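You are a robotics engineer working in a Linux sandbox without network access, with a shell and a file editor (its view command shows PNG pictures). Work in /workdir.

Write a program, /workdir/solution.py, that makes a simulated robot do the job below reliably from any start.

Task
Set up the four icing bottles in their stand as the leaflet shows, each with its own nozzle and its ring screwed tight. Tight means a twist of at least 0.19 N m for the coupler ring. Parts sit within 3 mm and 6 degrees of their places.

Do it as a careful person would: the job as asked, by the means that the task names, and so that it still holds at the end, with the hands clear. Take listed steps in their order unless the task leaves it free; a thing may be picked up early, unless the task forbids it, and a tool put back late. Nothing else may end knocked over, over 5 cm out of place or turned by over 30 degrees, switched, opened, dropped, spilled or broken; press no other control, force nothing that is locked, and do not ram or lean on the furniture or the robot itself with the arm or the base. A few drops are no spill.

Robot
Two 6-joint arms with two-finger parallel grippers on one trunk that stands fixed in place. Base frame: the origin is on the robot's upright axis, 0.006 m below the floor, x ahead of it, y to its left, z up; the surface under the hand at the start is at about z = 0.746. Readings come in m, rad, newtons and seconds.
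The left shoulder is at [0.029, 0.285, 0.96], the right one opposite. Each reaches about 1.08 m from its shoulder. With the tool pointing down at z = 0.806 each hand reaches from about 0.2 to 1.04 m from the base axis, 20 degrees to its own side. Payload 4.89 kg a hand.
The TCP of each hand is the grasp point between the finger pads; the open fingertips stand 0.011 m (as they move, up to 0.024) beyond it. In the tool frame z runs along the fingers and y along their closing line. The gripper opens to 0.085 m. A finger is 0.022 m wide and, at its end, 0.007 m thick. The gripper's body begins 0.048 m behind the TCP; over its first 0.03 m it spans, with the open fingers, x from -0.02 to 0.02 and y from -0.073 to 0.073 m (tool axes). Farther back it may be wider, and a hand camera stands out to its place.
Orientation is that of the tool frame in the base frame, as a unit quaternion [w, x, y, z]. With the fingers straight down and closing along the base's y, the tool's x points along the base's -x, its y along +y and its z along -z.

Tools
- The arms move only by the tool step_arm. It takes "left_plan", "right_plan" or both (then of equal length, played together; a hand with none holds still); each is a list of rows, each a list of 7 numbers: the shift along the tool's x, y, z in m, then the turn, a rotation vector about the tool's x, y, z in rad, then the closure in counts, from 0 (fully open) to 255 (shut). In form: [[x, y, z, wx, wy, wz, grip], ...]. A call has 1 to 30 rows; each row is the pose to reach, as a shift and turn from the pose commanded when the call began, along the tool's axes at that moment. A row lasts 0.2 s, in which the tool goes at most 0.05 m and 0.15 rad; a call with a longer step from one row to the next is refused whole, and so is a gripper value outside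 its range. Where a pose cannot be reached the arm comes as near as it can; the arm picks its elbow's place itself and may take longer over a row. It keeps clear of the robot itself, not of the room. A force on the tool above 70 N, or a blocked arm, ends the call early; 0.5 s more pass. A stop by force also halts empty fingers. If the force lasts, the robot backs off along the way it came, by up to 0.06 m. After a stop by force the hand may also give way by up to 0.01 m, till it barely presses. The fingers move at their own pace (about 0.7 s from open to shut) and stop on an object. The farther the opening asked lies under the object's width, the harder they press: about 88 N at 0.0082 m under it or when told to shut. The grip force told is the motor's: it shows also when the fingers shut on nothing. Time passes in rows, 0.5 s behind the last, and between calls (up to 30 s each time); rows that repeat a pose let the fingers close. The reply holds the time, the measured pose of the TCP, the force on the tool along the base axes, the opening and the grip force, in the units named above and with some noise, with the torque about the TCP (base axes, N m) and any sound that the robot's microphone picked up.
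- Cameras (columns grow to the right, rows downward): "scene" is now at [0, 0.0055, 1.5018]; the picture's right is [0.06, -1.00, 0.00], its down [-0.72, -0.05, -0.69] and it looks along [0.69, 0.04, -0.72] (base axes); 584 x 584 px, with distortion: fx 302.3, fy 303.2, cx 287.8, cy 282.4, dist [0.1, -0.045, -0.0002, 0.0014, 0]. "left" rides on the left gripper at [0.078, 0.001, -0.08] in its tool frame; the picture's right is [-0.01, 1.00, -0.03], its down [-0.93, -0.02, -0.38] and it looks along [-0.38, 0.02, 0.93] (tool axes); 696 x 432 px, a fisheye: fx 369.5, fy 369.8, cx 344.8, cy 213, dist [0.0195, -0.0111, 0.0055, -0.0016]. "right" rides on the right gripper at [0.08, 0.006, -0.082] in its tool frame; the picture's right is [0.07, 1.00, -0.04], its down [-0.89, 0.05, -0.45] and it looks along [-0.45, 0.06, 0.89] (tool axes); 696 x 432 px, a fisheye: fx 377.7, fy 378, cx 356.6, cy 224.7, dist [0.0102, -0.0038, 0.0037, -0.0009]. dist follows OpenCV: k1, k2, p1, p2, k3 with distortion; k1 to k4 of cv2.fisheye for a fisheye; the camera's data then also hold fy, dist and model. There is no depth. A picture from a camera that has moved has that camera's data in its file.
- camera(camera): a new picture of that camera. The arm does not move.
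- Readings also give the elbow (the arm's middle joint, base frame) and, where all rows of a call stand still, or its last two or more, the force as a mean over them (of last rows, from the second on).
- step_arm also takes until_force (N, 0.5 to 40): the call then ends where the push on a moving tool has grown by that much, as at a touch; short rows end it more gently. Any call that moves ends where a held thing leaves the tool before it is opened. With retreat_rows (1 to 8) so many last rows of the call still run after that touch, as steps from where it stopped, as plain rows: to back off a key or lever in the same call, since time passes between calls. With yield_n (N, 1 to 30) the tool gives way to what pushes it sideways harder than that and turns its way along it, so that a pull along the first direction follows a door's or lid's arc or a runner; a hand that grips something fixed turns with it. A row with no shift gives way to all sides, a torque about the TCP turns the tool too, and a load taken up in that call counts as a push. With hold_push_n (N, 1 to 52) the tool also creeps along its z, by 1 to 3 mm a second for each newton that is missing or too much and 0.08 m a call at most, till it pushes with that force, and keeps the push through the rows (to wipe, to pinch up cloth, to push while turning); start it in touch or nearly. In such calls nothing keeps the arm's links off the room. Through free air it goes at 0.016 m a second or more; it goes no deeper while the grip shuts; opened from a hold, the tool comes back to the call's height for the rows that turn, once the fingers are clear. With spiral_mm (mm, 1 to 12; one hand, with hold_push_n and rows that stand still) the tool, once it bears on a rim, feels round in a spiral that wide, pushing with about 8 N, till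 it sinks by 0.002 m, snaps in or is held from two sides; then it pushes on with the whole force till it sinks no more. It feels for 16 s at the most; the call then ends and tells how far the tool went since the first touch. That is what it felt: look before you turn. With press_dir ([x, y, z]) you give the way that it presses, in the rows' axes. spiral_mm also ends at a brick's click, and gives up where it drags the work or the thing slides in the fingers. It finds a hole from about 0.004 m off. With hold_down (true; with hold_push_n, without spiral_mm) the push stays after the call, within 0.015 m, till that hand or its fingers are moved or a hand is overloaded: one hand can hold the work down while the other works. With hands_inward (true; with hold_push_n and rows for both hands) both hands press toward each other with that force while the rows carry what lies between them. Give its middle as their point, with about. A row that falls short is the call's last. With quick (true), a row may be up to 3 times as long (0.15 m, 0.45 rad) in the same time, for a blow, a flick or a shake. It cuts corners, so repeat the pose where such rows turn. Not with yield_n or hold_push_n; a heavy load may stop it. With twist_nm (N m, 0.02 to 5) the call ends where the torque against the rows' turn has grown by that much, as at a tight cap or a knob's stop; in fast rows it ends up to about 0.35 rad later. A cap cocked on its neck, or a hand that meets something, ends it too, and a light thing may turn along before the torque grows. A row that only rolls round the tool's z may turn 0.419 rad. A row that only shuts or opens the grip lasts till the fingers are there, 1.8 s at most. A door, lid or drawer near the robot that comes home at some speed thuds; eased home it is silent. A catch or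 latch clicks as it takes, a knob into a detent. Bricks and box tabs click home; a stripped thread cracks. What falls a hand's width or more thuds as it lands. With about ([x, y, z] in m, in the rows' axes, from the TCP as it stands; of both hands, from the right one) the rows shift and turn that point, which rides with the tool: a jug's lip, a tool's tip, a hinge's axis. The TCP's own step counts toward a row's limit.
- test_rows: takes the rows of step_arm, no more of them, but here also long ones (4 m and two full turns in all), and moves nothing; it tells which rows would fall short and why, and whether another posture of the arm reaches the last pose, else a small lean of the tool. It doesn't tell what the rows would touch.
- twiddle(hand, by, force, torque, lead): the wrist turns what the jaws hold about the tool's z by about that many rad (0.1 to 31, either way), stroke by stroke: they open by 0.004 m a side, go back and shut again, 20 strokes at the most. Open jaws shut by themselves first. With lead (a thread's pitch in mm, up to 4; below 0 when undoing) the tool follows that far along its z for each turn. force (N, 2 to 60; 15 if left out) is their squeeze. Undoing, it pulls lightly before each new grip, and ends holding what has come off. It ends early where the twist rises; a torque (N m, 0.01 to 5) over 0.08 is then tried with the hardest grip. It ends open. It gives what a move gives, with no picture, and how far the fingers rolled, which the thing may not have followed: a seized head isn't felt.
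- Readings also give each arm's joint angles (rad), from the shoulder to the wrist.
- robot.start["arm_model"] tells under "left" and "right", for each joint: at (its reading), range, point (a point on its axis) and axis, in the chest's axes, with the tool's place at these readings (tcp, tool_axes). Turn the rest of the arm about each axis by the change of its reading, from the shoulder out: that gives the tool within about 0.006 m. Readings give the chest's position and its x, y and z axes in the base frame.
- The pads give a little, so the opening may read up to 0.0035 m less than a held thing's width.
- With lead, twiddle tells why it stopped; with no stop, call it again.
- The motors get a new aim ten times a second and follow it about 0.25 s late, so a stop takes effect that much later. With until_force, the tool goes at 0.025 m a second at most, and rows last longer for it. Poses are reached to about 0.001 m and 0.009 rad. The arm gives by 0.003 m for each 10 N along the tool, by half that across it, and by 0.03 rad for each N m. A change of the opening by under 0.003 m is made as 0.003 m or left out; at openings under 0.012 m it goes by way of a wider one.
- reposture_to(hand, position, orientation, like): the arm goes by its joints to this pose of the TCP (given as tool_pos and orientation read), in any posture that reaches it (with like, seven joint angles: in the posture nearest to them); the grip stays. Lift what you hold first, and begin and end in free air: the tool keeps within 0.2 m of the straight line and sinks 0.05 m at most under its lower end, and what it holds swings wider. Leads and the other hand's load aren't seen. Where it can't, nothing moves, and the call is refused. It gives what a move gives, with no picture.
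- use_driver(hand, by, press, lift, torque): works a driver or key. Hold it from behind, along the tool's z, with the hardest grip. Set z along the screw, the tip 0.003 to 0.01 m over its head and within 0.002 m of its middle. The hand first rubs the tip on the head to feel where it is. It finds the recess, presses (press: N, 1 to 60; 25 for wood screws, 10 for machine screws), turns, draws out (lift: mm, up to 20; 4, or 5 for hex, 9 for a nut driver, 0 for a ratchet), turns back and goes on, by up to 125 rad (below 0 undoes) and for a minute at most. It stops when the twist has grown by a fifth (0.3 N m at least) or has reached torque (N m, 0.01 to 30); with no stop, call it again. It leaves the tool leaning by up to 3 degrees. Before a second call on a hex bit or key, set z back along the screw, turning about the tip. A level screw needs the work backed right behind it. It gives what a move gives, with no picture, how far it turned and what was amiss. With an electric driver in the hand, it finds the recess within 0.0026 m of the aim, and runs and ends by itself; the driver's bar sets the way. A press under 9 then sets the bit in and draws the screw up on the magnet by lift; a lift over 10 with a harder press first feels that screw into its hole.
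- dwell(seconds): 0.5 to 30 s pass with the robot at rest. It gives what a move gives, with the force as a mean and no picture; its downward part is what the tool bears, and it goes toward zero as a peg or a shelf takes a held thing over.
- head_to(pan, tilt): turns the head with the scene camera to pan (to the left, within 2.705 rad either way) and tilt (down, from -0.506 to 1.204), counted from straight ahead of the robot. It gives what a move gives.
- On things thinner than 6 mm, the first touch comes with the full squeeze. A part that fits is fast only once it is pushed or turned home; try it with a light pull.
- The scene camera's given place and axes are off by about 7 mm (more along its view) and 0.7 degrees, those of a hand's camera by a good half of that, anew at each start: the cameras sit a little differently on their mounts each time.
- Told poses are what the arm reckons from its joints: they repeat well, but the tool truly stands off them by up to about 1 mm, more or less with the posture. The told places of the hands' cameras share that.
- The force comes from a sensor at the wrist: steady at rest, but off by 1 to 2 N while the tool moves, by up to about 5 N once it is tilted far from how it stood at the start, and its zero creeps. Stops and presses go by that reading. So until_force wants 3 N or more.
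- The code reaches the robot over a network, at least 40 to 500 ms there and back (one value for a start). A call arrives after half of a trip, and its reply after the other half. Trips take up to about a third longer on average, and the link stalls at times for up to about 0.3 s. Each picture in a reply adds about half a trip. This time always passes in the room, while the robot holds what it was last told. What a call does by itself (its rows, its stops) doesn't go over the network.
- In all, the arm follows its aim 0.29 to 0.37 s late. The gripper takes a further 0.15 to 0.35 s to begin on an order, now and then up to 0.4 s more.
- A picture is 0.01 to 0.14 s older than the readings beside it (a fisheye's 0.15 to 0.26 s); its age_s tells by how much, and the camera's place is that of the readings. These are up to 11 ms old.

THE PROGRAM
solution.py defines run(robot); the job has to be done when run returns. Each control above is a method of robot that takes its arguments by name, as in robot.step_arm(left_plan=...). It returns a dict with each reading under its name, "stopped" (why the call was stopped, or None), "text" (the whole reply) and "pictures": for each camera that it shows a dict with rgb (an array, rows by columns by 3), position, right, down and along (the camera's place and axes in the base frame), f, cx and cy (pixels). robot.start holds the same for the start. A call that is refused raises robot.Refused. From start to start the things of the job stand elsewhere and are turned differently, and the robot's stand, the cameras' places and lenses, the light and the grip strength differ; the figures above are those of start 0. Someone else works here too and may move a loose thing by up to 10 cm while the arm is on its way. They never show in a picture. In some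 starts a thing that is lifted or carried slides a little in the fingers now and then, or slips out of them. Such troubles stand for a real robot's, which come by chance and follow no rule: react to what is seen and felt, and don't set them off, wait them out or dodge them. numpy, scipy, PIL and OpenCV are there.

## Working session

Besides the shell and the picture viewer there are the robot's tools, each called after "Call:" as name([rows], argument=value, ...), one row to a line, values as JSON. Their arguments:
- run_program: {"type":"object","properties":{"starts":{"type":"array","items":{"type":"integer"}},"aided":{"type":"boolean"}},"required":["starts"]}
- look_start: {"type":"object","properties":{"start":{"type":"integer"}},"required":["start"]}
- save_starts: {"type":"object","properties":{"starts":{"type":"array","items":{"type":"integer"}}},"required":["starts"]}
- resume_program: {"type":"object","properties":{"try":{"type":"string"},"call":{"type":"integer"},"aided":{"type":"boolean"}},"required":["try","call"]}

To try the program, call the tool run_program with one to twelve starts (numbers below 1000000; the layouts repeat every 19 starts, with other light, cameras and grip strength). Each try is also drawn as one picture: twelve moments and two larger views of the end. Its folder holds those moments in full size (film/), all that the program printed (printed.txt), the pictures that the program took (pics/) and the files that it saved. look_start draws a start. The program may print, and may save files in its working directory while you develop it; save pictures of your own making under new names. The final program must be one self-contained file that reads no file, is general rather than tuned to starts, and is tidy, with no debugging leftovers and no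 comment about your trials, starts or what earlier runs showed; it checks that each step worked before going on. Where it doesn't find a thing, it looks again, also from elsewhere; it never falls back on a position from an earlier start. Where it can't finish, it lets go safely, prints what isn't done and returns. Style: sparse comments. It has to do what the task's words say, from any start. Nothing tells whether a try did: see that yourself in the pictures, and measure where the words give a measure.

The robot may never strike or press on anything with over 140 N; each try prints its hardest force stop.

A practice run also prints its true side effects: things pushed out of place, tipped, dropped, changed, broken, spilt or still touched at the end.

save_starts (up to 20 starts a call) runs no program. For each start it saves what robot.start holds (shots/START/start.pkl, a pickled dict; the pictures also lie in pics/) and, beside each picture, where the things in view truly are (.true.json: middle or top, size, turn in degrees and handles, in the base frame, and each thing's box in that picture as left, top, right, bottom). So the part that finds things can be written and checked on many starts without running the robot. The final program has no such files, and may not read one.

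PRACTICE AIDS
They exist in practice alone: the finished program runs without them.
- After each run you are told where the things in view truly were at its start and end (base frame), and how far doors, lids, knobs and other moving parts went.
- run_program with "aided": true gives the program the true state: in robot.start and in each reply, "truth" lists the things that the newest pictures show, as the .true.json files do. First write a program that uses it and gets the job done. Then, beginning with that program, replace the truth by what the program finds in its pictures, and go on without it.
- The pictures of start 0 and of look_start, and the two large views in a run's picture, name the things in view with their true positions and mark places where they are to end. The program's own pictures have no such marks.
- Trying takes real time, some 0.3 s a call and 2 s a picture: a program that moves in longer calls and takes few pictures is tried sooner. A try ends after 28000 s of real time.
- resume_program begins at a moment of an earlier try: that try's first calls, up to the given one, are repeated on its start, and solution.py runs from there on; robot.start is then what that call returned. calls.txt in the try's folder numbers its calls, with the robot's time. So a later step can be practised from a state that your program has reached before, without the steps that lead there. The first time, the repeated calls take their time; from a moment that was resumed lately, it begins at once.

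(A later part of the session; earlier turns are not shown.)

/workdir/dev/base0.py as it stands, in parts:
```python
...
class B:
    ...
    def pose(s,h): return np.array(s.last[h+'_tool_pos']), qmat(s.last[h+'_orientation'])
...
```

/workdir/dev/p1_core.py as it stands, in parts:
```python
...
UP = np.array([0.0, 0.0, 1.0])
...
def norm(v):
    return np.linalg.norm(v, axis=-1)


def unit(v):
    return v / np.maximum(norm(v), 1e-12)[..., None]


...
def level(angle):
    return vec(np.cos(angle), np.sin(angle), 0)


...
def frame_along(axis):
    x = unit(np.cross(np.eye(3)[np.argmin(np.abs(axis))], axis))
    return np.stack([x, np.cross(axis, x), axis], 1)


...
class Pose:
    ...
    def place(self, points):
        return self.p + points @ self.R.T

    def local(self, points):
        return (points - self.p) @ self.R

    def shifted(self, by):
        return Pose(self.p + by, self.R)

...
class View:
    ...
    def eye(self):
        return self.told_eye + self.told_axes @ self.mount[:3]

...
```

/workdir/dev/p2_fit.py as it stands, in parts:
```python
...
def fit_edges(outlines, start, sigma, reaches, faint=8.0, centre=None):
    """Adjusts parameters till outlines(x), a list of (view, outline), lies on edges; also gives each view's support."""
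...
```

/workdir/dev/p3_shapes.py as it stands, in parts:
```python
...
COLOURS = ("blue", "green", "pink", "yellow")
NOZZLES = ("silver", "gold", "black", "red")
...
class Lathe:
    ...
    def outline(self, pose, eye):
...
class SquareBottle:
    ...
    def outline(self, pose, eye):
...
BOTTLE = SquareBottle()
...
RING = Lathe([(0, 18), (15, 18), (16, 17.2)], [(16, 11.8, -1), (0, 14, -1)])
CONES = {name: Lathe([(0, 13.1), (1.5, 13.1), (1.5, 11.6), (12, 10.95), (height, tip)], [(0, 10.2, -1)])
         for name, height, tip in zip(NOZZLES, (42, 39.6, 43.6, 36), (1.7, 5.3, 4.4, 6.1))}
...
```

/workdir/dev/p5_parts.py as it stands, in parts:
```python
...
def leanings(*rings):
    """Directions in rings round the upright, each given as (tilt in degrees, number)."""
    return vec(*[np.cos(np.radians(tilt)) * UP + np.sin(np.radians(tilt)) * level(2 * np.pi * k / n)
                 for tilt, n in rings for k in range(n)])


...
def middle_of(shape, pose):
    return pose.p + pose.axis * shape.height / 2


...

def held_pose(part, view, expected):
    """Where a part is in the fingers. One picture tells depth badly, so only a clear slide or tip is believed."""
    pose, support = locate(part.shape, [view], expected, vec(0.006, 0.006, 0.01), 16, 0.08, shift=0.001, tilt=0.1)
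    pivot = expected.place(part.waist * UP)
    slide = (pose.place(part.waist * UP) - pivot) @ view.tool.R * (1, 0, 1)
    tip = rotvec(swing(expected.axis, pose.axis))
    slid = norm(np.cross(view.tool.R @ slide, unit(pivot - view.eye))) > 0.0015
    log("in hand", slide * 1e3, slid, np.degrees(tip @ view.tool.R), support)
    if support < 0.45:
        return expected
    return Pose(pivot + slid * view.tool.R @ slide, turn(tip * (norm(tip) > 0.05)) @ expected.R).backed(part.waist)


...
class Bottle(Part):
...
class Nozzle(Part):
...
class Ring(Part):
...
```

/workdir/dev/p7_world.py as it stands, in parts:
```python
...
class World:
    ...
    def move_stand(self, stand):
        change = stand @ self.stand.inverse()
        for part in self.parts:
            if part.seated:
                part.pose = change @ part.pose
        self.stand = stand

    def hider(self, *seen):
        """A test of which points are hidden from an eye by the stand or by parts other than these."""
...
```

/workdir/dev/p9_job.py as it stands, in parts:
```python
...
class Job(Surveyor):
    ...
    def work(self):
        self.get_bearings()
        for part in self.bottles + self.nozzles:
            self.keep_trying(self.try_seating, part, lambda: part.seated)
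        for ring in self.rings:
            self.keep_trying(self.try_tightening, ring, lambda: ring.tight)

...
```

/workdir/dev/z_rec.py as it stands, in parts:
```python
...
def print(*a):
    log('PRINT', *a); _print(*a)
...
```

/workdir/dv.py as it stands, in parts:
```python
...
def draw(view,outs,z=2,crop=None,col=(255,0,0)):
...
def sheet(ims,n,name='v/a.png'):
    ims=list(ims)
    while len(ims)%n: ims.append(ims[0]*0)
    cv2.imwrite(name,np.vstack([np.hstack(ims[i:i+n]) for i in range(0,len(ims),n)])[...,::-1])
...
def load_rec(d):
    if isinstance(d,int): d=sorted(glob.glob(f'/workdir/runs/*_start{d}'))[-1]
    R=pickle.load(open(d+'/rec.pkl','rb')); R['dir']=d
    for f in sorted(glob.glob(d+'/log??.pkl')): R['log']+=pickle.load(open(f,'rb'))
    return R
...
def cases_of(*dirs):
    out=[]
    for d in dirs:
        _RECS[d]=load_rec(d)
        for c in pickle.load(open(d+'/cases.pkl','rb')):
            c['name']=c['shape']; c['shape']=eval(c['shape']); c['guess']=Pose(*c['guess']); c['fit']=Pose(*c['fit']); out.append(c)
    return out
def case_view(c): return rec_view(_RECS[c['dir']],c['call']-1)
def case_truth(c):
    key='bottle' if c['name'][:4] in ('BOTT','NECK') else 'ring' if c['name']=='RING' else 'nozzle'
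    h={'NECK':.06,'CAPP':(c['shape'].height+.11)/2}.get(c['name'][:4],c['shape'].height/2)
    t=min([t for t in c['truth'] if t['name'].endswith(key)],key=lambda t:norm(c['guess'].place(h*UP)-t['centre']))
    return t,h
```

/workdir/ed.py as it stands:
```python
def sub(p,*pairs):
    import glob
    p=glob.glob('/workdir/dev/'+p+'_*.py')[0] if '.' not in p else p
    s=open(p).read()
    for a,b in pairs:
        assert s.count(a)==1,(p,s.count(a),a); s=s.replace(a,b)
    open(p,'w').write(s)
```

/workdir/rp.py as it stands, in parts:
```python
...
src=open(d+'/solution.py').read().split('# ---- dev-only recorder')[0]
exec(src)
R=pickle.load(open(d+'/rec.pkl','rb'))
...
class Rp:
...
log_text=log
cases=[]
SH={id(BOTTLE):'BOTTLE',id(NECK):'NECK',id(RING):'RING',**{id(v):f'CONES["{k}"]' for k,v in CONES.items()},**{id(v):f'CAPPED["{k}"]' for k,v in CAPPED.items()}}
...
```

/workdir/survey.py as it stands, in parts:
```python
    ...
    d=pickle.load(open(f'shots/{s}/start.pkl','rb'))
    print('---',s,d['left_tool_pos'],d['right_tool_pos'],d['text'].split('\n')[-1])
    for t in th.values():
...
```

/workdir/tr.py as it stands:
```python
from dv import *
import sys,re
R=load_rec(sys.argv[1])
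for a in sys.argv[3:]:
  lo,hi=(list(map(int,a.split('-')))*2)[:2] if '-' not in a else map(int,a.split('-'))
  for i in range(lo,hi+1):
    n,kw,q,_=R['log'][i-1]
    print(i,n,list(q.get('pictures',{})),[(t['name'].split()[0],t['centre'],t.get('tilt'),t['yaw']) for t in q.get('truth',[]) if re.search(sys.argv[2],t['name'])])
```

```bash
cd /workdir && sleep 120; cat > t12.py <<'E'
from dv import *
import os
C=cases_of(*[d for d in sorted(glob.glob('runs/013_*')) if os.path.exists(d+'/cases.pkl')])
ims=[];E=[]
for c in C:
    if c['where']!='measure_seat': continue
    try: t,h=case_truth(c)
    except ValueError: continue
    e=(c['fit'].place(h*UP)-t['centre'])[:2]*1e3; g=(c['guess'].place(h*UP)-t['centre'])[:2]*1e3
    E.append((c['outer'],c['name'][:4],norm(e),norm(g),c['support']))
    if c['support']<.6 or norm(e)>2.5:
        print(len(ims),c['dir'][-3:],c['call'],c['outer'],c['name'],'sup %.2f'%c['support'],'err',e.round(1),'guess',g.round(1))
        if norm(g)<5:
            v=case_view(c); ims.append(draw(v,[c['shape'].outline(c['fit'],v.eye)],1,(c['guess'].place(.1*UP),130)))
sheet(ims,5)
for k in sorted({e[:2] for e in E}):
    a=np.array([e[2:] for e in E if e[:2]==k and e[3]<5]); print(k,len(a),a.mean(0).round(2),a.max(0).round(2))
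E
python3 t12.py
```

```text
0 102 338 check_seated CAPPED["black"] sup 0.75 err [0.4 2.5] guess [0.4 1.7]
1 102 365 check_seated CAPPED["red"] sup 0.54 err [0.4 0.8] guess [-0.4  0.9]
2 102 367 try_tightening CAPPED["red"] sup 0.59 err [0.5 0.8] guess [0.4 0.8]
3 104 259 try_tightening CAPPED["black"] sup 0.56 err [ 0.3 -0.1] guess [-0.2 -1.5]
4 104 294 measure_ring CAPPED["red"] sup 0.59 err [-0.2 -0.5] guess [ 1.1 -0.3]
5 105 170 insert NECK sup 0.42 err [0.4 1.1] guess [0.  0.1]
6 105 176 check_seated NECK sup 0.50 err [-3.3 -3.4] guess [0.4 1.1]
7 105 295 try_tightening CAPPED["red"] sup 0.52 err [-1.1 -0.4] guess [-0.5 -0.5]
8 106 186 insert NECK sup 0.65 err [1.5 2.7] guess [ 0.2 -0. ]
9 106 192 check_seated NECK sup 0.56 err [1.1 1.8] guess [1.5 2.7]
10 106 216 check_seated CAPPED["silver"] sup 0.41 err [-0.7 -2.2] guess [-3.3 -2.1]
11 106 242 insert CAPPED["gold"] sup 0.26 err [-17.4 -18.8] guess [-18.6 -16.7]
11 106 307 insert CAPPED["red"] sup 0.58 err [-40.6  59. ] guess [-41.7  58.9]
11 106 312 check_seated CAPPED["red"] sup 0.45 err [-40.3  59.1] guess [-40.6  59. ]
11 106 314 try_tightening CAPPED["red"] sup 0.45 err [-39.6  59.3] guess [-40.3  59.1]
11 106 323 measure_ring CAPPED["red"] sup 0.34 err [-13.   69.4] guess [-11.6  70.3]
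11 110 163 insert NECK sup 0.33 err [-0.1 -0.3] guess [ 0.9 -0. ]
12 110 175 insert NECK sup 0.37 err [0.8 1.1] guess [1.2 0.6]
13 110 181 check_seated NECK sup 0.68 err [2.6 2.8] guess [ 1.2 -0.4]
14 110 312 check_seated CAPPED["red"] sup 0.53 err [ 0.8 -0.7] guess [ 0.1 -0.2]
15 110 314 try_tightening CAPPED["red"] sup 0.52 err [ 0.1 -0.2] guess [ 0.8 -0.7]
16 113 127 insert NECK sup 0.46 err [0.9 0.7] guess [ 0.7 -0.6]
17 113 212 insert CAPPED["gold"] sup 0.44 err [-0.  -8.6] guess [-2.2 -6.2]
17 113 219 check_seated CAPPED["gold"] sup 0.46 err [-0.4 -8.2] guess [-0.  -8.6]
17 113 235 insert CAPPED["gold"] sup 0.31 err [-1.3 -7.9] guess [-1.4 -8.2]
17 113 273 insert CAPPED["black"] sup 0.30 err [-10.4 -16.8] guess [ -8.8 -18.3]
17 113 291 check_seated CAPPED["black"] sup 0.00 err [ 0.3 -1.5] guess [ 0.3 -1.5]
18 113 311 insert CAPPED["red"] sup 0.41 err [-19.9 -22.7] guess [-22.2 -21.7]
18 113 318 check_seated CAPPED["red"] sup 0.37 err [-21.2 -25.8] guess [-20.9 -23.7]
18 113 351 insert CAPPED["red"] sup 0.18 err [-22.2 -21.4] guess [-20.9 -23.7]
18 113 369 check_seated CAPPED["red"] sup 0.71 err [ 0.4 -2.8] guess [ 0.4 -0.6]
19 113 371 try_tightening CAPPED["red"] sup 0.74 err [ 0.5 -2.7] guess [ 0.4 -2.8]
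20 t96 207 insert CAPPED["gold"] sup 0.31 err [-21.5 -12. ] guess [-18.4 -15.7]
20 t96 270 insert CAPPED["red"] sup 0.30 err [-18.9 -13.2] guess [-18.5 -10.2]
20 t96 299 measure_ring CAPPED["red"] sup 0.60 err [-0.7  0.4] guess [ 0.9 -3.5]
('check_seated', 'CAPP') 27 [1.18 1.15 0.7 ] [2.79 3.89 0.92]
('check_seated', 'NECK') 28 [1.38 1.   0.73] [4.69 3.06 0.86]
('insert', 'CAPP') 26 [0.78 1.2  0.77] [1.83 4.68 0.88]
('insert', 'NECK') 29 [1.05 0.83 0.72] [3.06 1.93 0.88]
('measure_ring', 'CAPP') 27 [0.85 1.58 0.8 ] [2.37 4.29 0.94]
('try_tightening', 'CAPP') 27 [0.88 1.11 0.75] [2.73 2.79 0.92]
```

View /workdir/v/a.png

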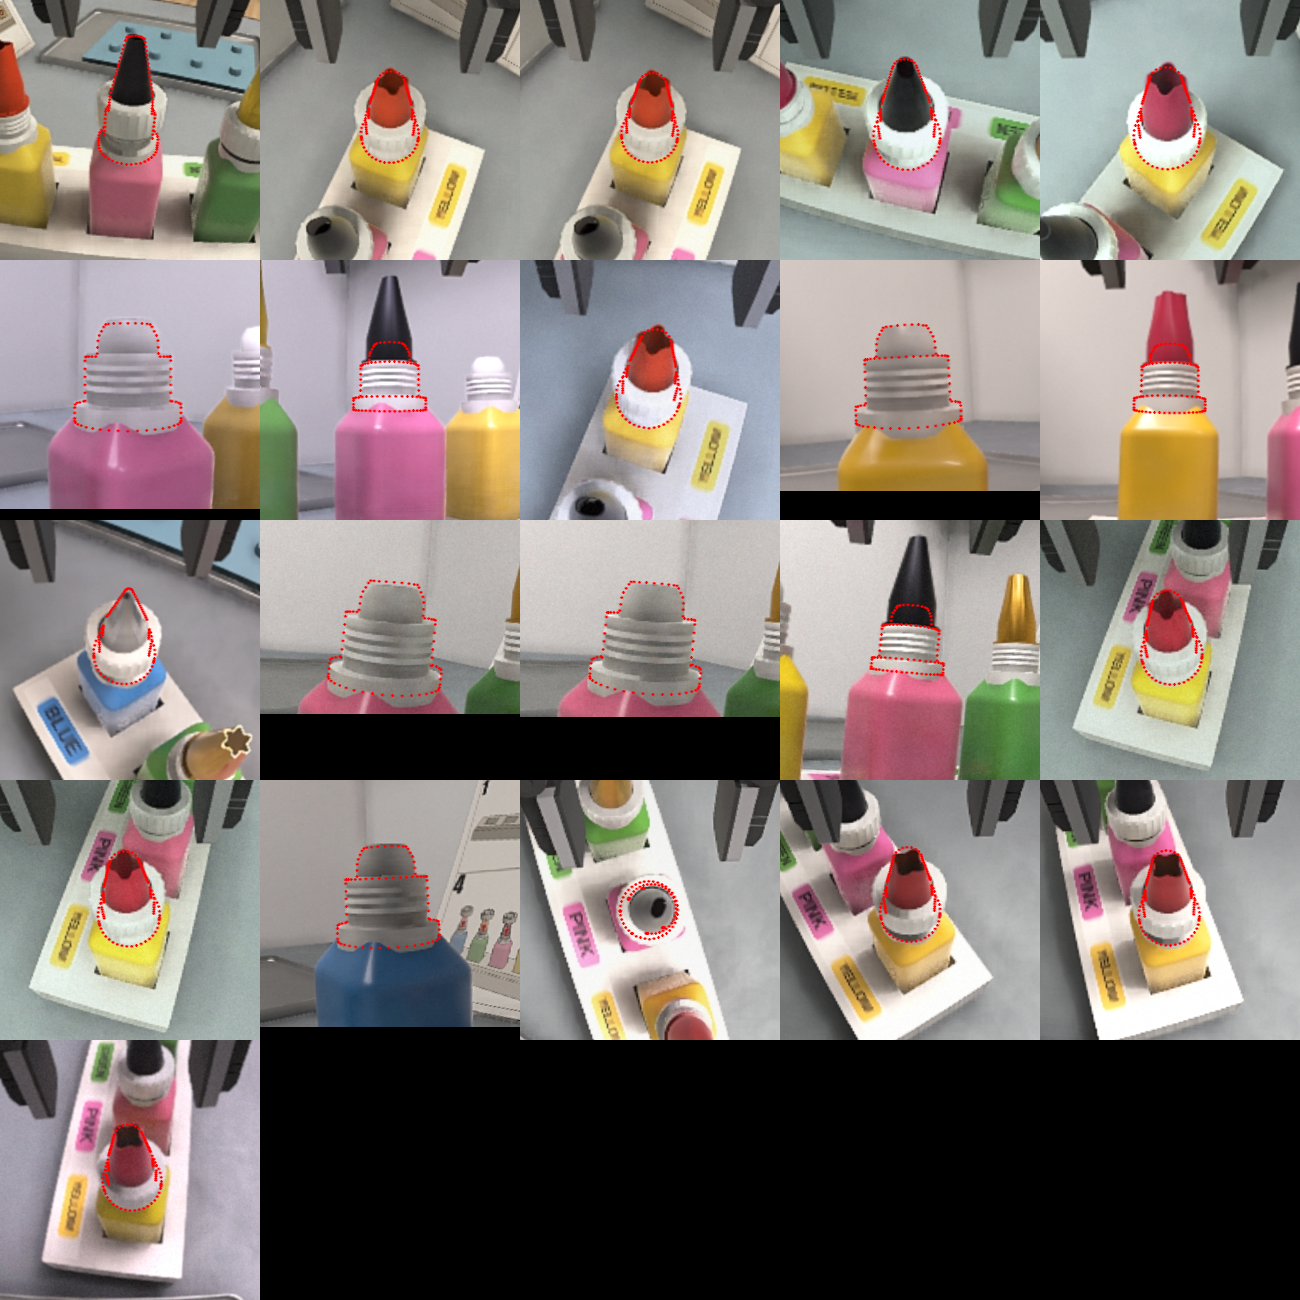

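```bash
cd /workdir && python3 - <<'E'
from ed import sub
sub('p5',('''def held_pose(''','''def fit_stack(parts, views, hider):
    """The shift that lays these parts, as one, on edges, and the share of each one's outline that then lies on them."""
    outlines = []
    for part, view in itertools.product(parts, views):
        points, tangents, sign, used = part.shape.outline(part.pose, view.eye)
        outlines.append((view, points, tangents, sign, used & ~hider(part)(points, view.eye)))
    ways = np.eye(3) if len(views) > 1 else frame_along(unit(parts[-1].middle - views[0].eye))[:, :2]
    fits = [fit_edges(lambda x: [(view, (points + ways @ x, *rest)) for view, points, *rest in outlines],
                      start @ ways, np.full(ways.shape[1], 0.003), (4, 3, 2, 2))
            for start in 0.002 * leanings((0, 1), (90, 4), (180, 1))]
    x, support = max(fits, key=lambda fit: fit[1][:, 0].sum())
    found, shown = support.reshape(len(parts), -1, 2).sum(1).T
    return ways @ x, found / np.maximum(shown, 12)


def held_pose('''))
E
cat > t12.py <<'E'
from dv import *
import os
C=cases_of(*[d for d in sorted(glob.glob('runs/013_*')) if os.path.exists(d+'/cases.pkl')])
ims=[];E=[];W=[]
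rng=np.random.default_rng(0)
def world_of(c):
    w=World([]); w.stand=Pose(*c['stand'])
    w.parts=[Bottle(x,BOTTLE) for x in COLOURS]+[Nozzle(m,CONES[m]) for m in NOZZLES]+[Ring('white',RING) for _ in range(4)]
    for p,q in zip(w.parts,c['parts']): p.pose=q and Pose(*q); p.seated=bool(q) and abs(w.stand.local(p.pose.p)[1]-.013)<.006
    return w
if __name__=='__main__':
  for c in C:
    if c['where']!='measure_seat': continue
    w=world_of(c); k=c['k']; b=w.parts[k%4]
    t=[t for t in c['truth'] if t['name'].startswith(b.tint+' icing')]
    if not t: continue
    S=w.parts[k%4:k:4]
    v=case_view(c)
    g=(b.middle-t[0]['centre'])
    sh,sup=fit_stack(S,[v],w.hider); e=(g+sh)[:2]*1e3; g=g[:2]*1e3
    E.append((c['outer'],c['name'][:4],norm(e),norm(g),sup[0],sup[-1]))
    if sup.min()<.6 or norm(e)>2.5:
        print(len(ims),c['dir'][-3:],c['call'],c['outer'],c['name'],'sup',sup.round(2),'err',e.round(1),'guess',g.round(1),'sh %.1f'%(1e3*norm(sh)))
        if norm(g)<5:
            os_=[]
            for p in S:
                o=p.shape.outline(p.pose,v.eye); os_.append((o[0]+sh,o[1],o[2],o[3]&~w.hider(p)(o[0],v.eye)))
            ims.append(draw(v,os_,1,(c['guess'].place(.09*UP),130)))
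    if norm(g)<5 and c['outer']!='check_seated':
        for _ in range(2):
            w=world_of(c); d=level(rng.uniform(0,7))*rng.uniform(.01,.1); w.move_stand(w.stand.shifted(d))
            sh,sup=fit_stack(w.parts[k%4:k:4],[v],w.hider); W.append((sup[0],sup.min(),norm(sh)*1e3,norm(d)))
  sheet(ims[:20],5)
  for k in sorted({e[:2] for e in E}):
    a=np.array([e[2:] for e in E if e[:2]==k and e[3]<5]); print(k,len(a),a.mean(0).round(2),a.max(0).round(2)[:2],a.min(0).round(2)[2:])
  print(len(W),np.array(sorted(W)[-12:]).round(2).T)
E
python3 t12.py
```

```text
0 102 365 check_seated CAPPED["red"] sup [0.93 0.49] err [0.2 0.9] guess [-0.4  0.9] sh 0.6
1 102 367 try_tightening CAPPED["red"] sup [1.   0.43] err [0.6 1. ] guess [0.4 0.8] sh 0.4
2 104 207 try_tightening CAPPED["silver"] sup [0.93 0.57] err [ 0.5 -0.5] guess [ 1.2 -1. ] sh 0.9
3 104 216 measure_ring CAPPED["silver"] sup [0.49 0.89] err [ 1.2 -1. ] guess [ 1.3 -1.9] sh 0.9
4 104 251 insert CAPPED["black"] sup [0.74 0.57] err [ 0.7 -0.9] guess [ 0.3 -1.1] sh 0.4
5 104 259 try_tightening CAPPED["black"] sup [0.96 0.43] err [ 0.3 -0.2] guess [-0.2 -1.5] sh 1.5
6 104 268 measure_ring CAPPED["black"] sup [0.87 0.46] err [0.7 0.2] guess [1.3 0.9] sh 1.0
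7 104 283 check_seated CAPPED["red"] sup [0.94 0.43] err [ 0.1 -0.3] guess [-0.3  0.5] sh 0.9
8 104 285 try_tightening CAPPED["red"] sup [0.94 0.59] err [ 0.4 -0.3] guess [1.  0.7] sh 1.3
9 104 294 measure_ring CAPPED["red"] sup [0.73 0.46] err [-0.1 -0.5] guess [ 1.1 -0.3] sh 1.3
10 105 225 measure_ring CAPPED["silver"] sup [0.79 0.57] err [0.1 0.1] guess [0.8 0.9] sh 1.2
11 105 240 check_seated CAPPED["gold"] sup [0.81 0.59] err [-0.8  0.2] guess [-0.3  0.3] sh 0.6
12 105 260 insert CAPPED["black"] sup [0.52 0.9 ] err [-1.  -0.3] guess [-0.9  0.2] sh 0.5
13 105 265 check_seated CAPPED["black"] sup [0.57 0.57] err [-0.7 -0.6] guess [-0.5 -0. ] sh 0.7
14 105 295 try_tightening CAPPED["red"] sup [0.96 0.32] err [0.1 0.6] guess [0.5 0.5] sh 0.4
15 106 192 check_seated NECK sup [0.65] err [1.7 2.6] guess [1.5 2.7] sh 0.3
16 106 216 check_seated CAPPED["silver"] sup [0.59 0.91] err [-1.2 -1.4] guess [-4.3 -3.1] sh 3.5
16 106 233 measure_ring CAPPED["silver"] sup [0.46 1.  ] err [-0.5 -0.8] guess [ 0.2 -0.6] sh 0.8
17 106 242 insert CAPPED["gold"] sup [0.28 0.3 ] err [-17.8 -17.1] guess [-18.6 -16.7] sh 1.0
17 106 307 insert CAPPED["red"] sup [0.82 0.46] err [-0.5 -0.4] guess [-1.7 -0.1] sh 1.4
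18 106 312 check_seated CAPPED["red"] sup [0.85 0.35] err [-1.  -0.3] guess [-1.6  0. ] sh 0.9
19 106 314 try_tightening CAPPED["red"] sup [0.91 0.3 ] err [-0.1 -1.6] guess [-1.3  0.1] sh 2.4
20 106 323 measure_ring CAPPED["red"] sup [0.48 0.24] err [-0.8  0.3] guess [0.4 1.3] sh 1.7
21 110 163 insert NECK sup [0.59] err [-0.1 -0.1] guess [ 0.9 -0. ] sh 1.5
22 110 175 insert NECK sup [0.59] err [0.4 0.4] guess [1.2 0.6] sh 1.5
23 110 245 measure_ring CAPPED["silver"] sup [0.54 0.8 ] err [-1.2  0.5] guess [-1.4 -0.6] sh 1.2
24 110 312 check_seated CAPPED["red"] sup [0.9  0.43] err [ 0.3 -0.4] guess [ 0.1 -0.2] sh 0.3
25 110 314 try_tightening CAPPED["red"] sup [0.95 0.32] err [ 0.2 -0. ] guess [ 0.8 -0.7] sh 1.0
26 113 127 insert NECK sup [0.54] err [0.3 0.1] guess [ 0.7 -0.6] sh 1.0
27 113 212 insert CAPPED["gold"] sup [0.3  0.54] err [ 1.2 -5.8] guess [-1.2 -6.2] sh 2.5
27 113 219 check_seated CAPPED["gold"] sup [0.18 0.71] err [-0.2 -6.8] guess [-0.  -8.6] sh 2.0
27 113 235 insert CAPPED["gold"] sup [0.49 0.57] err [-2. -8.] guess [-0.4 -8.2] sh 1.7
27 113 264 measure_ring CAPPED["gold"] sup [0.59 0.78] err [0.2 0.6] guess [0.7 1.5] sh 1.1
28 113 273 insert CAPPED["black"] sup [0.17 0.33] err [-11.3 -16.7] guess [ -8.8 -18.3] sh 2.9
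28 113 291 check_seated CAPPED["black"] sup [0.79 0.  ] err [-0.  -0.8] guess [ 0.3 -1.5] sh 0.8
29 113 302 measure_ring CAPPED["black"] sup [0.53 0.86] err [0.9 0.2] guess [ 1.  -0.8] sh 1.1
30 113 311 insert CAPPED["red"] sup [0.37 0.35] err [-20.1 -22.8] guess [-22.2 -21.7] sh 2.4
30 113 318 check_seated CAPPED["red"] sup [0.33 0.3 ] err [-21.1 -25.4] guess [-20.9 -23.7] sh 2.0
30 113 351 insert CAPPED["red"] sup [0.2  0.21] err [-21.6 -24.8] guess [-20.9 -23.7] sh 1.4
30 113 380 measure_ring CAPPED["red"] sup [0.55 0.62] err [-0.4 -0.2] guess [ 1.5 -1.7] sh 2.8
31 t96 198 measure_ring CAPPED["silver"] sup [0.3 1. ] err [ 0.3 -0.7] guess [-1.5 -1.6] sh 2.0
32 t96 207 insert CAPPED["gold"] sup [0.17 0.29] err [-19.6 -14.4] guess [-18.4 -15.7] sh 2.0
32 t96 219 insert CAPPED["gold"] sup [0.59 0.94] err [0. 0.] guess [0.4 0.2] sh 0.5
33 t96 227 try_tightening CAPPED["gold"] sup [0.8  0.59] err [-0.2 -0.9] guess [-0.2 -1.3] sh 0.5
34 t96 244 insert CAPPED["black"] sup [0.52 0.54] err [-4.7 -2.2] guess [-5.1 -2.7] sh 0.8
34 t96 270 insert CAPPED["red"] sup [0.33 0.35] err [-16.6  -8.5] guess [-17.5 -10.2] sh 1.9
34 t96 299 measure_ring CAPPED["red"] sup [0.42 0.62] err [ 3.3 -1.8] guess [ 1.9 -3.5] sh 2.2
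('check_seated', 'CAPP') 27 [0.75 0.84 0.82 0.67] [1.52 2.85] [0.57 0.  ]
('check_seated', 'NECK') 28 [1.11 1.   0.77 0.77] [3.05 3.06] [0.65 0.65]
('insert', 'CAPP') 27 [0.75 1.32 0.79 0.82] [1.7  4.49] [0.52 0.46]
('insert', 'NECK') 29 [0.7  0.83 0.75 0.75] [1.76 1.93] [0.54 0.54]
('measure_ring', 'CAPP') 28 [0.97 1.52 0.66 0.78] [3.78 3.95] [0.3  0.24]
('try_tightening', 'CAPP') 28 [0.87 1.04 0.88 0.69] [2.37 1.8 ] [0.63 0.3 ]
224 [[0.46 0.48 0.5  0.5  0.51 0.52 0.56 0.6  0.62 0.63 0.63 0.71]
 [0.46 0.16 0.5  0.5  0.03 0.31 0.   0.08 0.62 0.46 0.   0.  ]
 [4.05 0.99 0.53 0.53 3.04 3.83 1.67 3.39 3.35 1.67 3.2  2.82]
 [0.06 0.02 0.06 0.06 0.1  0.02 0.03 0.06 0.06 0.02 0.1  0.09]]
```

View /workdir/v/a.png

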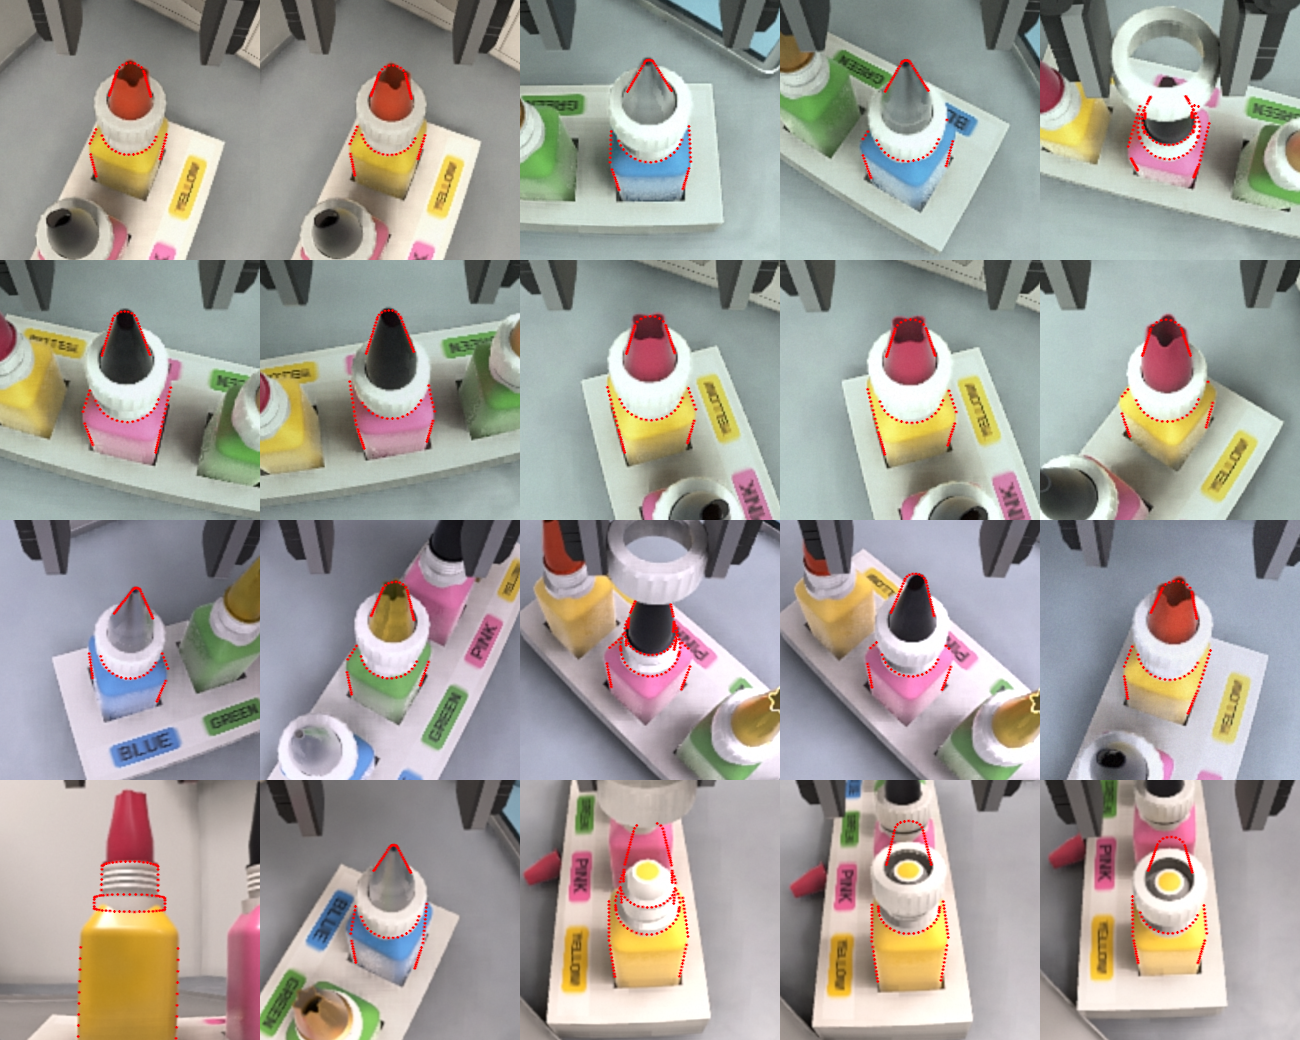

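```bash
cd /workdir && cat > mv2.py <<'E'
# moves of things that happened while no hand was near them
from dv import *
import sys,re
for d in sys.argv[1:]:
    R=load_rec(d); last={}; rings=[]
    for i,(n,kw,q,_) in enumerate([('start',{},R['start'],'')]+R['log']):
        if 'left_tool_pos' not in q: continue
        tools=np.array([q['left_tool_pos'],q['right_tool_pos']])
        for k in list(last):
            if norm(tools-last[k][1]['centre']).min()<0.045: del last[k]
        for t in q.get('truth',[]) or []:
            if 'ring' in t['name']: continue
            o=last.get(t['name'])
            if o and norm(np.subtract(o[1]['centre'],t['centre']))>0.004 and n!='twiddle':
                print(d,o[0],'-',i,n,t['name'],o[1]['centre'],'->',t['centre'],o[1]['yaw'],t['yaw'],'tilt',t.get('tilt'),'hand %.2f'%norm(tools-o[1]['centre']).min())
            if norm(tools-t['centre']).min()>=0.045: last[t['name']]=i,t
E
python3 mv2.py runs/013_* runs/011_* runs/012_*; grep -n PLAN runs/013_start105/log.txt | head -4 | cut -c1-80;  grep -n PLAN runs/013_start110/log.txt | sed -n 5,10p | cut -c1-80; sed -n '/^\[14[4-9]\]/,/^\[18[0-9]\]/p' runs/013_start112/log.txt | cut -c1-150; grep -c . runs/013_start*/calls.txt; head -30 runs/013_start112/log.txt | cut -c1-120;  head -42 runs/013_start102/log.txt | cut -c1-120
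```

```text
runs/013_start106 212 - 213 step_arm blue icing bottle [0.671, -0.104, 0.807] -> [0.676, -0.103, 0.808] 54.0 54.0 tilt 1 hand 0.07
runs/013_start110 188 - 190 step_arm drop icing nozzle [0.966, -0.308, 0.768] -> [0.949, -0.282, 0.768] -13.0 -13.0 tilt 0 hand 0.07
19:[55] PLAN the blue bottle True left cost 1.6 beta -0 open 0.055 tilt 0
29:[71] PLAN the green bottle True left cost 1.0 beta 15 open 0.055 tilt 0
34:[82] PLAN the green bottle True left cost 1.0 beta 15 open 0.055 tilt 0
46:[99] PLAN the pink bottle True left cost 0.9 beta 15 open 0.055 tilt 0
59:[113] PLAN the silver nozzle True right cost 5.8 beta -30 open 0.036 tilt 0
72:[137] PLAN the gold nozzle True right cost 3.9 beta -15 open 0.035 tilt 0
82:[153] PLAN the black nozzle True right cost 6.7 beta -90 open 0.036 tilt 103
97:[189] PLAN the red nozzle True right cost 4.5 beta -15 open 0.035 tilt 0
103:[203] PLAN the red nozzle True right cost 3.3 beta -15 open 0.036 tilt 0
113:[218] PLAN the white ring True right cost 2.7 beta -15 open 0.049 tilt 0
[144] stand [ 0.115  -0.2178  0.0676] [0.9849]
[144] seated? 0.907
[144] sits [-0.6  1.6  0. ] 1.069
[144] PLAN the green bottle True left cost 0.8 beta -0 open 0.055 tilt 0
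[146] confirm [ 0.3552  0.4203 -0.0099] 0.126 0.876
[148] descended [ 0.4335 -0.3324 -0.1842] None [-0.1  0.3 -0.5]
[150] gripped 0.041 27.2 [ 0.1  0.5 -0.4]
[152] TEXT stopped in row 5 (left hand): the held thing left the tool; the commanded pose is now the measured one
[152] PRINT Trying again: the green bottle slipped out of the fingers.
[162] survey 4 views 
   the pink bottle [0.6248 0.3568 0.8083] 0 
   the green bottle [0.784 0.392 0.777] 83
[162] PLAN the green bottle True left cost 4.5 beta -45 open 0.055 tilt 83
[165] confirm [0.679  0.3314 0.0013] 0.367 0.855
[167] descended [ 0.0616  0.171  -0.3126] None [ 0.9  0.4 -1.1]
[169] gripped 0.041 26.3 [-0.1  2.  -1.1]
[173] in hand [2.1 0.  3. ] True [-0.  -3.3  0. ] 0.706
[173] stand [0.6118 0.3667 0.049 ] [0.9675]
[176] lowered [ 0.3 -0.6 26.6] [-0.2 -0.2 -2.7]
[177] feel stopped in row 3 (left hand): it sank and bears again, or is held from two sides; the commanded pose is now the measured one [0.4733 0.1792
stopped in row 3 (left hand): it sank and bears again, or is held from two sides; the commanded pose is now the measured one
[180] stand [-0.1756  0.1004  0.1125] [0.977]
runs/013_start102/calls.txt:375
runs/013_start104/calls.txt:295
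runs/013_start105/calls.txt:305
runs/013_start106/calls.txt:332
runs/013_start107/calls.txt:294
runs/013_start109/calls.txt:31
runs/013_start110/calls.txt:323
runs/013_start112/calls.txt:383
runs/013_start113/calls.txt:381
runs/013_start96/calls.txt:300
runs/013_start98/calls.txt:244
runs/013_start99/calls.txt:321
[12] calibrate right [0.5096 0.1662 0.7839] 8.681 [1. 1. 1. 1. 1.]
[12] scene [230 230]
[28] pan [ 5.  -2.1 -0.3] [-3.3  1.1 -0.3] 0.904
[28] survey 8 views 
   the white ring [ 0.5019 -0.3091  0.76  ] 31 
   the white ring [ 0.5494 -0.1733  0.7657] 0 
   the white ring [ 0.6074 -0.2001  0.7656] 0 
   the white ring [ 0.6117 -0.3199  0.761 ] 19 
   the red nozzle [ 0.6743 -0.2063  0.7756] 0 
   the silver nozzle [ 0.7877 -0.2644  0.7684] 0 
   the black nozzle [ 0.6307 -0.0916  0.7652] 0 
   the gold nozzle [ 0.7896 -0.16    0.7565] 102
[40] calibrate left [0.5093 0.1667 0.7838] 8.349 [1.    1.    1.    1.    0.982]
[52] survey 6 views 
   the blue bottle [0.5441 0.4903 0.8084] 0 
   the green bottle [0.7429 0.3258 0.8077] 0 
   the pink bottle [0.6244 0.3562 0.8083] 0
[68] survey 7 views
[80] survey 6 views
[96] survey 8 views
[110] survey 7 views 
   the green bottle [0.7428 0.3261 0.808 ] 0
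[128] survey 8 views 
   the pink bottle [0.6242 0.3554 0.8082] 0 
   the blue bottle [0.544  0.4901 0.8079] 0 
   the yellow bottle [0.3257 0.3543 0.8051] 0
[128] PLAN the blue bottle True left cost 0.8 beta 15 open 0.055 tilt 0
[131] confirm [0.3587 0.557  0.0154] 0.542 0.883
[133] descended [0.2863 0.1638 0.0832] None [-0.2  0.2 -0.5]
[135] gripped 0.041 26.9 [-0.3  1.2 -0.1]
[12] calibrate right [0.619  0.0814 0.7804] 7.950 [1. 1. 1. 1. 1.]
[12] scene [230 230]
[30] pan [ 6.6 -5.3 -0.2] [-0.9138 -0.4359 -0.1588] 0.923
[30] survey 9 views 
   the white ring [ 0.4758 -0.1169  0.7487] 0 
   the white ring [ 0.5531 -0.1888  0.7627] 0 
   the white ring [ 0.5359 -0.3143  0.7601] 30 
   the white ring [ 0.4767 -0.2107  0.7486] 0 
   the red nozzle [ 0.6624 -0.3463  0.7625] 0 
   the gold nozzle [ 0.8001 -0.2018  0.7641] 0 
   the silver nozzle [ 0.6791 -0.1505  0.7762] 0 
   the black nozzle [ 0.7638 -0.1184  0.7491] 102
[42] calibrate left [0.62   0.0821 0.781 ] 7.948 [0.9954 1.     1.     1.     1.    ]
[54] survey 6 views 
   the pink bottle [0.7403 0.3748 0.8057] 0 
   the blue bottle [0.8491 0.2994 0.8056] 0 
   the yellow bottle [0.439  0.3309 0.8014] 0
[71] survey 8 views 
   the pink bottle [0.9016 0.024  0.7655] 91
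[83] survey 6 views
[97] survey 7 views
[107] survey 5 views 
   the pink bottle [ 0.473  -0.6506  0.7627] 88
[125] survey 8 views 
   the blue bottle [0.849  0.3008 0.8051] 0 
   the pink bottle [0.7393 0.3767 0.8058] 0
[141] survey 8 views 
   the green bottle [0.5786 0.4861 0.8016] 0 
   the yellow bottle [0.4387 0.3303 0.8014] 0
[141] PLAN the blue bottle True left cost 0.9 beta -15 open 0.055 tilt 0
[144] confirm [-0.5348  0.6691 -0.044 ] 0.113 0.871
[146] descended [ 0.2254 -0.4449  0.1925] None [-1.5  1.2 -0.1]
[148] gripped 0.041 25.7 [-1.1  0.6 -0.5]
[151] in hand [-1.8  0.   1.5] False [ 0.1864  1.04   -0.0499] 0.644
[151] stand [-0.0959 -0.3677 -0.0594] [0.6526]
[154] lowered [-0.1276  0.5925  0.4784] [-0.8  0.8 -4. ]
[157] stand [ 0.3283 -0.1162  0.0449] [1.]
[157] seated? 0.799
[157] sits [ 0.6524  0.9361 -0.0593] 0.280
[157] PLAN the green bottle True left cost 2.6 beta 45 open 0.055 tilt 0
[159] confirm [-0.6247 -0.1906 -0.0089] 0.227 0.839
[161] descended [0.1697 0.0355 0.6095] None [-3.4  1.1 -1.8]
```

```bash
cd /workdir && cat > rp2.py <<'E'
# replay up to a call; show the claims of recognise
import sys,re
src=open('rp.py').read().split('cases=[]')[0].replace("exec(src)","""src=src.replace("            if support > 0.53:","            print('  ',Rp.i,part,middle_of(part.shape,pose).round(3),'tilt %.0f sup %.2f mis %.1f'%(np.degrees(pose.tilt),support,mismatch)) if kind is Bottle else 0\\n            if support > 0.53:").replace("        world.leaflet = spot_leaflet","        print('wall',world.wall.p,world.wall.yaw)\\n        world.leaflet = spot_leaflet");exec(src)""")
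exec(src)
R['log']=R['log'][:int(sys.argv[2])]
try: Job(Rp()).work()
except IndexError: pass
E
python3 rp2.py runs/013_start102 141 > v/o0 & python3 rp2.py runs/013_start105 82 > v/o1; wait; cat v/o0 v/o1; sed -n '/^\[7[1-3]\]/p' runs/013_start105/log.txt; python3 tr.py runs/013_start105 green 73
```

```text
wall [0.7   0.528 0.742] -0.17453292519943295
wall [0.7        0.532      0.74042982] -0.13962634015954636
   54 the yellow bottle [0.439 0.331 0.801] tilt 0 sup 0.82 mis 0.7
   54 the blue bottle [0.849 0.299 0.806] tilt 0 sup 0.83 mis 0.7
   54 the pink bottle [0.74  0.375 0.806] tilt 0 sup 0.84 mis 0.9
   71 the pink bottle [ 0.898 -0.011  0.765] tilt 86 sup 0.45 mis 3.1
   71 the pink bottle [ 0.88  -0.135  0.768] tilt 94 sup 0.40 mis 3.1
   71 the pink bottle [0.902 0.024 0.765] tilt 91 sup 0.53 mis 3.2
   71 the pink bottle [0.954 0.07  0.8  ] tilt 1 sup 0.43 mis 2.9
   71 the pink bottle [ 0.887 -0.11   0.766] tilt 93 sup 0.42 mis 3.1
   71 the blue bottle [ 0.548 -0.234  0.769] tilt 88 sup 0.43 mis 1.9
   71 the pink bottle [ 0.896 -0.034  0.761] tilt 94 sup 0.40 mis 3.0
   83 the pink bottle [ 0.926 -0.635  0.755] tilt 83 sup 0.38 mis 2.5
   83 the yellow bottle [ 0.926 -0.635  0.755] tilt 83 sup 0.38 mis 2.4
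   83 the pink bottle [ 0.508 -0.576  0.766] tilt 70 sup 0.32 mis 2.4
   83 the yellow bottle [ 0.508 -0.576  0.766] tilt 70 sup 0.32 mis 2.7
   97 the blue bottle [ 0.54  -0.233  0.77 ] tilt 90 sup 0.39 mis 1.9
   107 the blue bottle [ 0.533 -0.273  0.765] tilt 91 sup 0.51 mis 2.0
   107 the pink bottle [ 0.473 -0.651  0.763] tilt 88 sup 0.54 mis 2.5
   107 the yellow bottle [ 0.473 -0.651  0.763] tilt 88 sup 0.54 mis 2.5
   107 the blue bottle [ 0.528 -0.248  0.758] tilt 98 sup 0.44 mis 2.0
   125 the blue bottle [0.849 0.301 0.805] tilt 0 sup 0.82 mis 1.0
   125 the pink bottle [0.739 0.377 0.806] tilt 0 sup 0.82 mis 0.8
   125 the pink bottle [0.919 0.139 0.761] tilt 84 sup 0.50 mis 2.7
   125 the pink bottle [0.945 0.148 0.764] tilt 73 sup 0.42 mis 2.6
   141 the yellow bottle [0.439 0.33  0.801] tilt 0 sup 0.83 mis 0.4
   141 the green bottle [0.579 0.486 0.802] tilt 0 sup 0.87 mis 0.6
wall [0.7   0.696 0.742] 0.10471975511965978
wall [0.7        0.7        0.74962665] 0.10471975511965978
   55 the blue bottle [0.689 0.407 0.814] tilt 1 sup 0.85 mis 0.2
   55 the yellow bottle [0.543 0.299 0.81 ] tilt 0 sup 0.83 mis 1.2
   55 the pink bottle [0.715 0.463 0.813] tilt 0 sup 0.70 mis 1.4
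   55 the green bottle [0.873 0.5   0.811] tilt 1 sup 0.70 mis 0.6
   55 the blue bottle [0.703 0.429 0.775] tilt 96 sup 0.33 mis 1.3
Trying again: the green bottle is no longer where it was.
   82 the green bottle [0.871 0.499 0.814] tilt 0 sup 0.86 mis 0.6
[71] stand [ 0.0715 -0.1744 -0.0944] [0.9946]
[71] seated? 0.845
[71] sits [-0.9072  0.3633  0.0071] 0.912
[71] PLAN the green bottle True left cost 1.0 beta 15 open 0.055 tilt 0
[73] confirm [-1.3 -1.4 -0. ] 0.265 0.397
[73] PRINT Trying again: the green bottle is no longer where it was.
73 camera ['left'] [('green', [0.871, 0.499, 0.813], 0, -67.0)]
```

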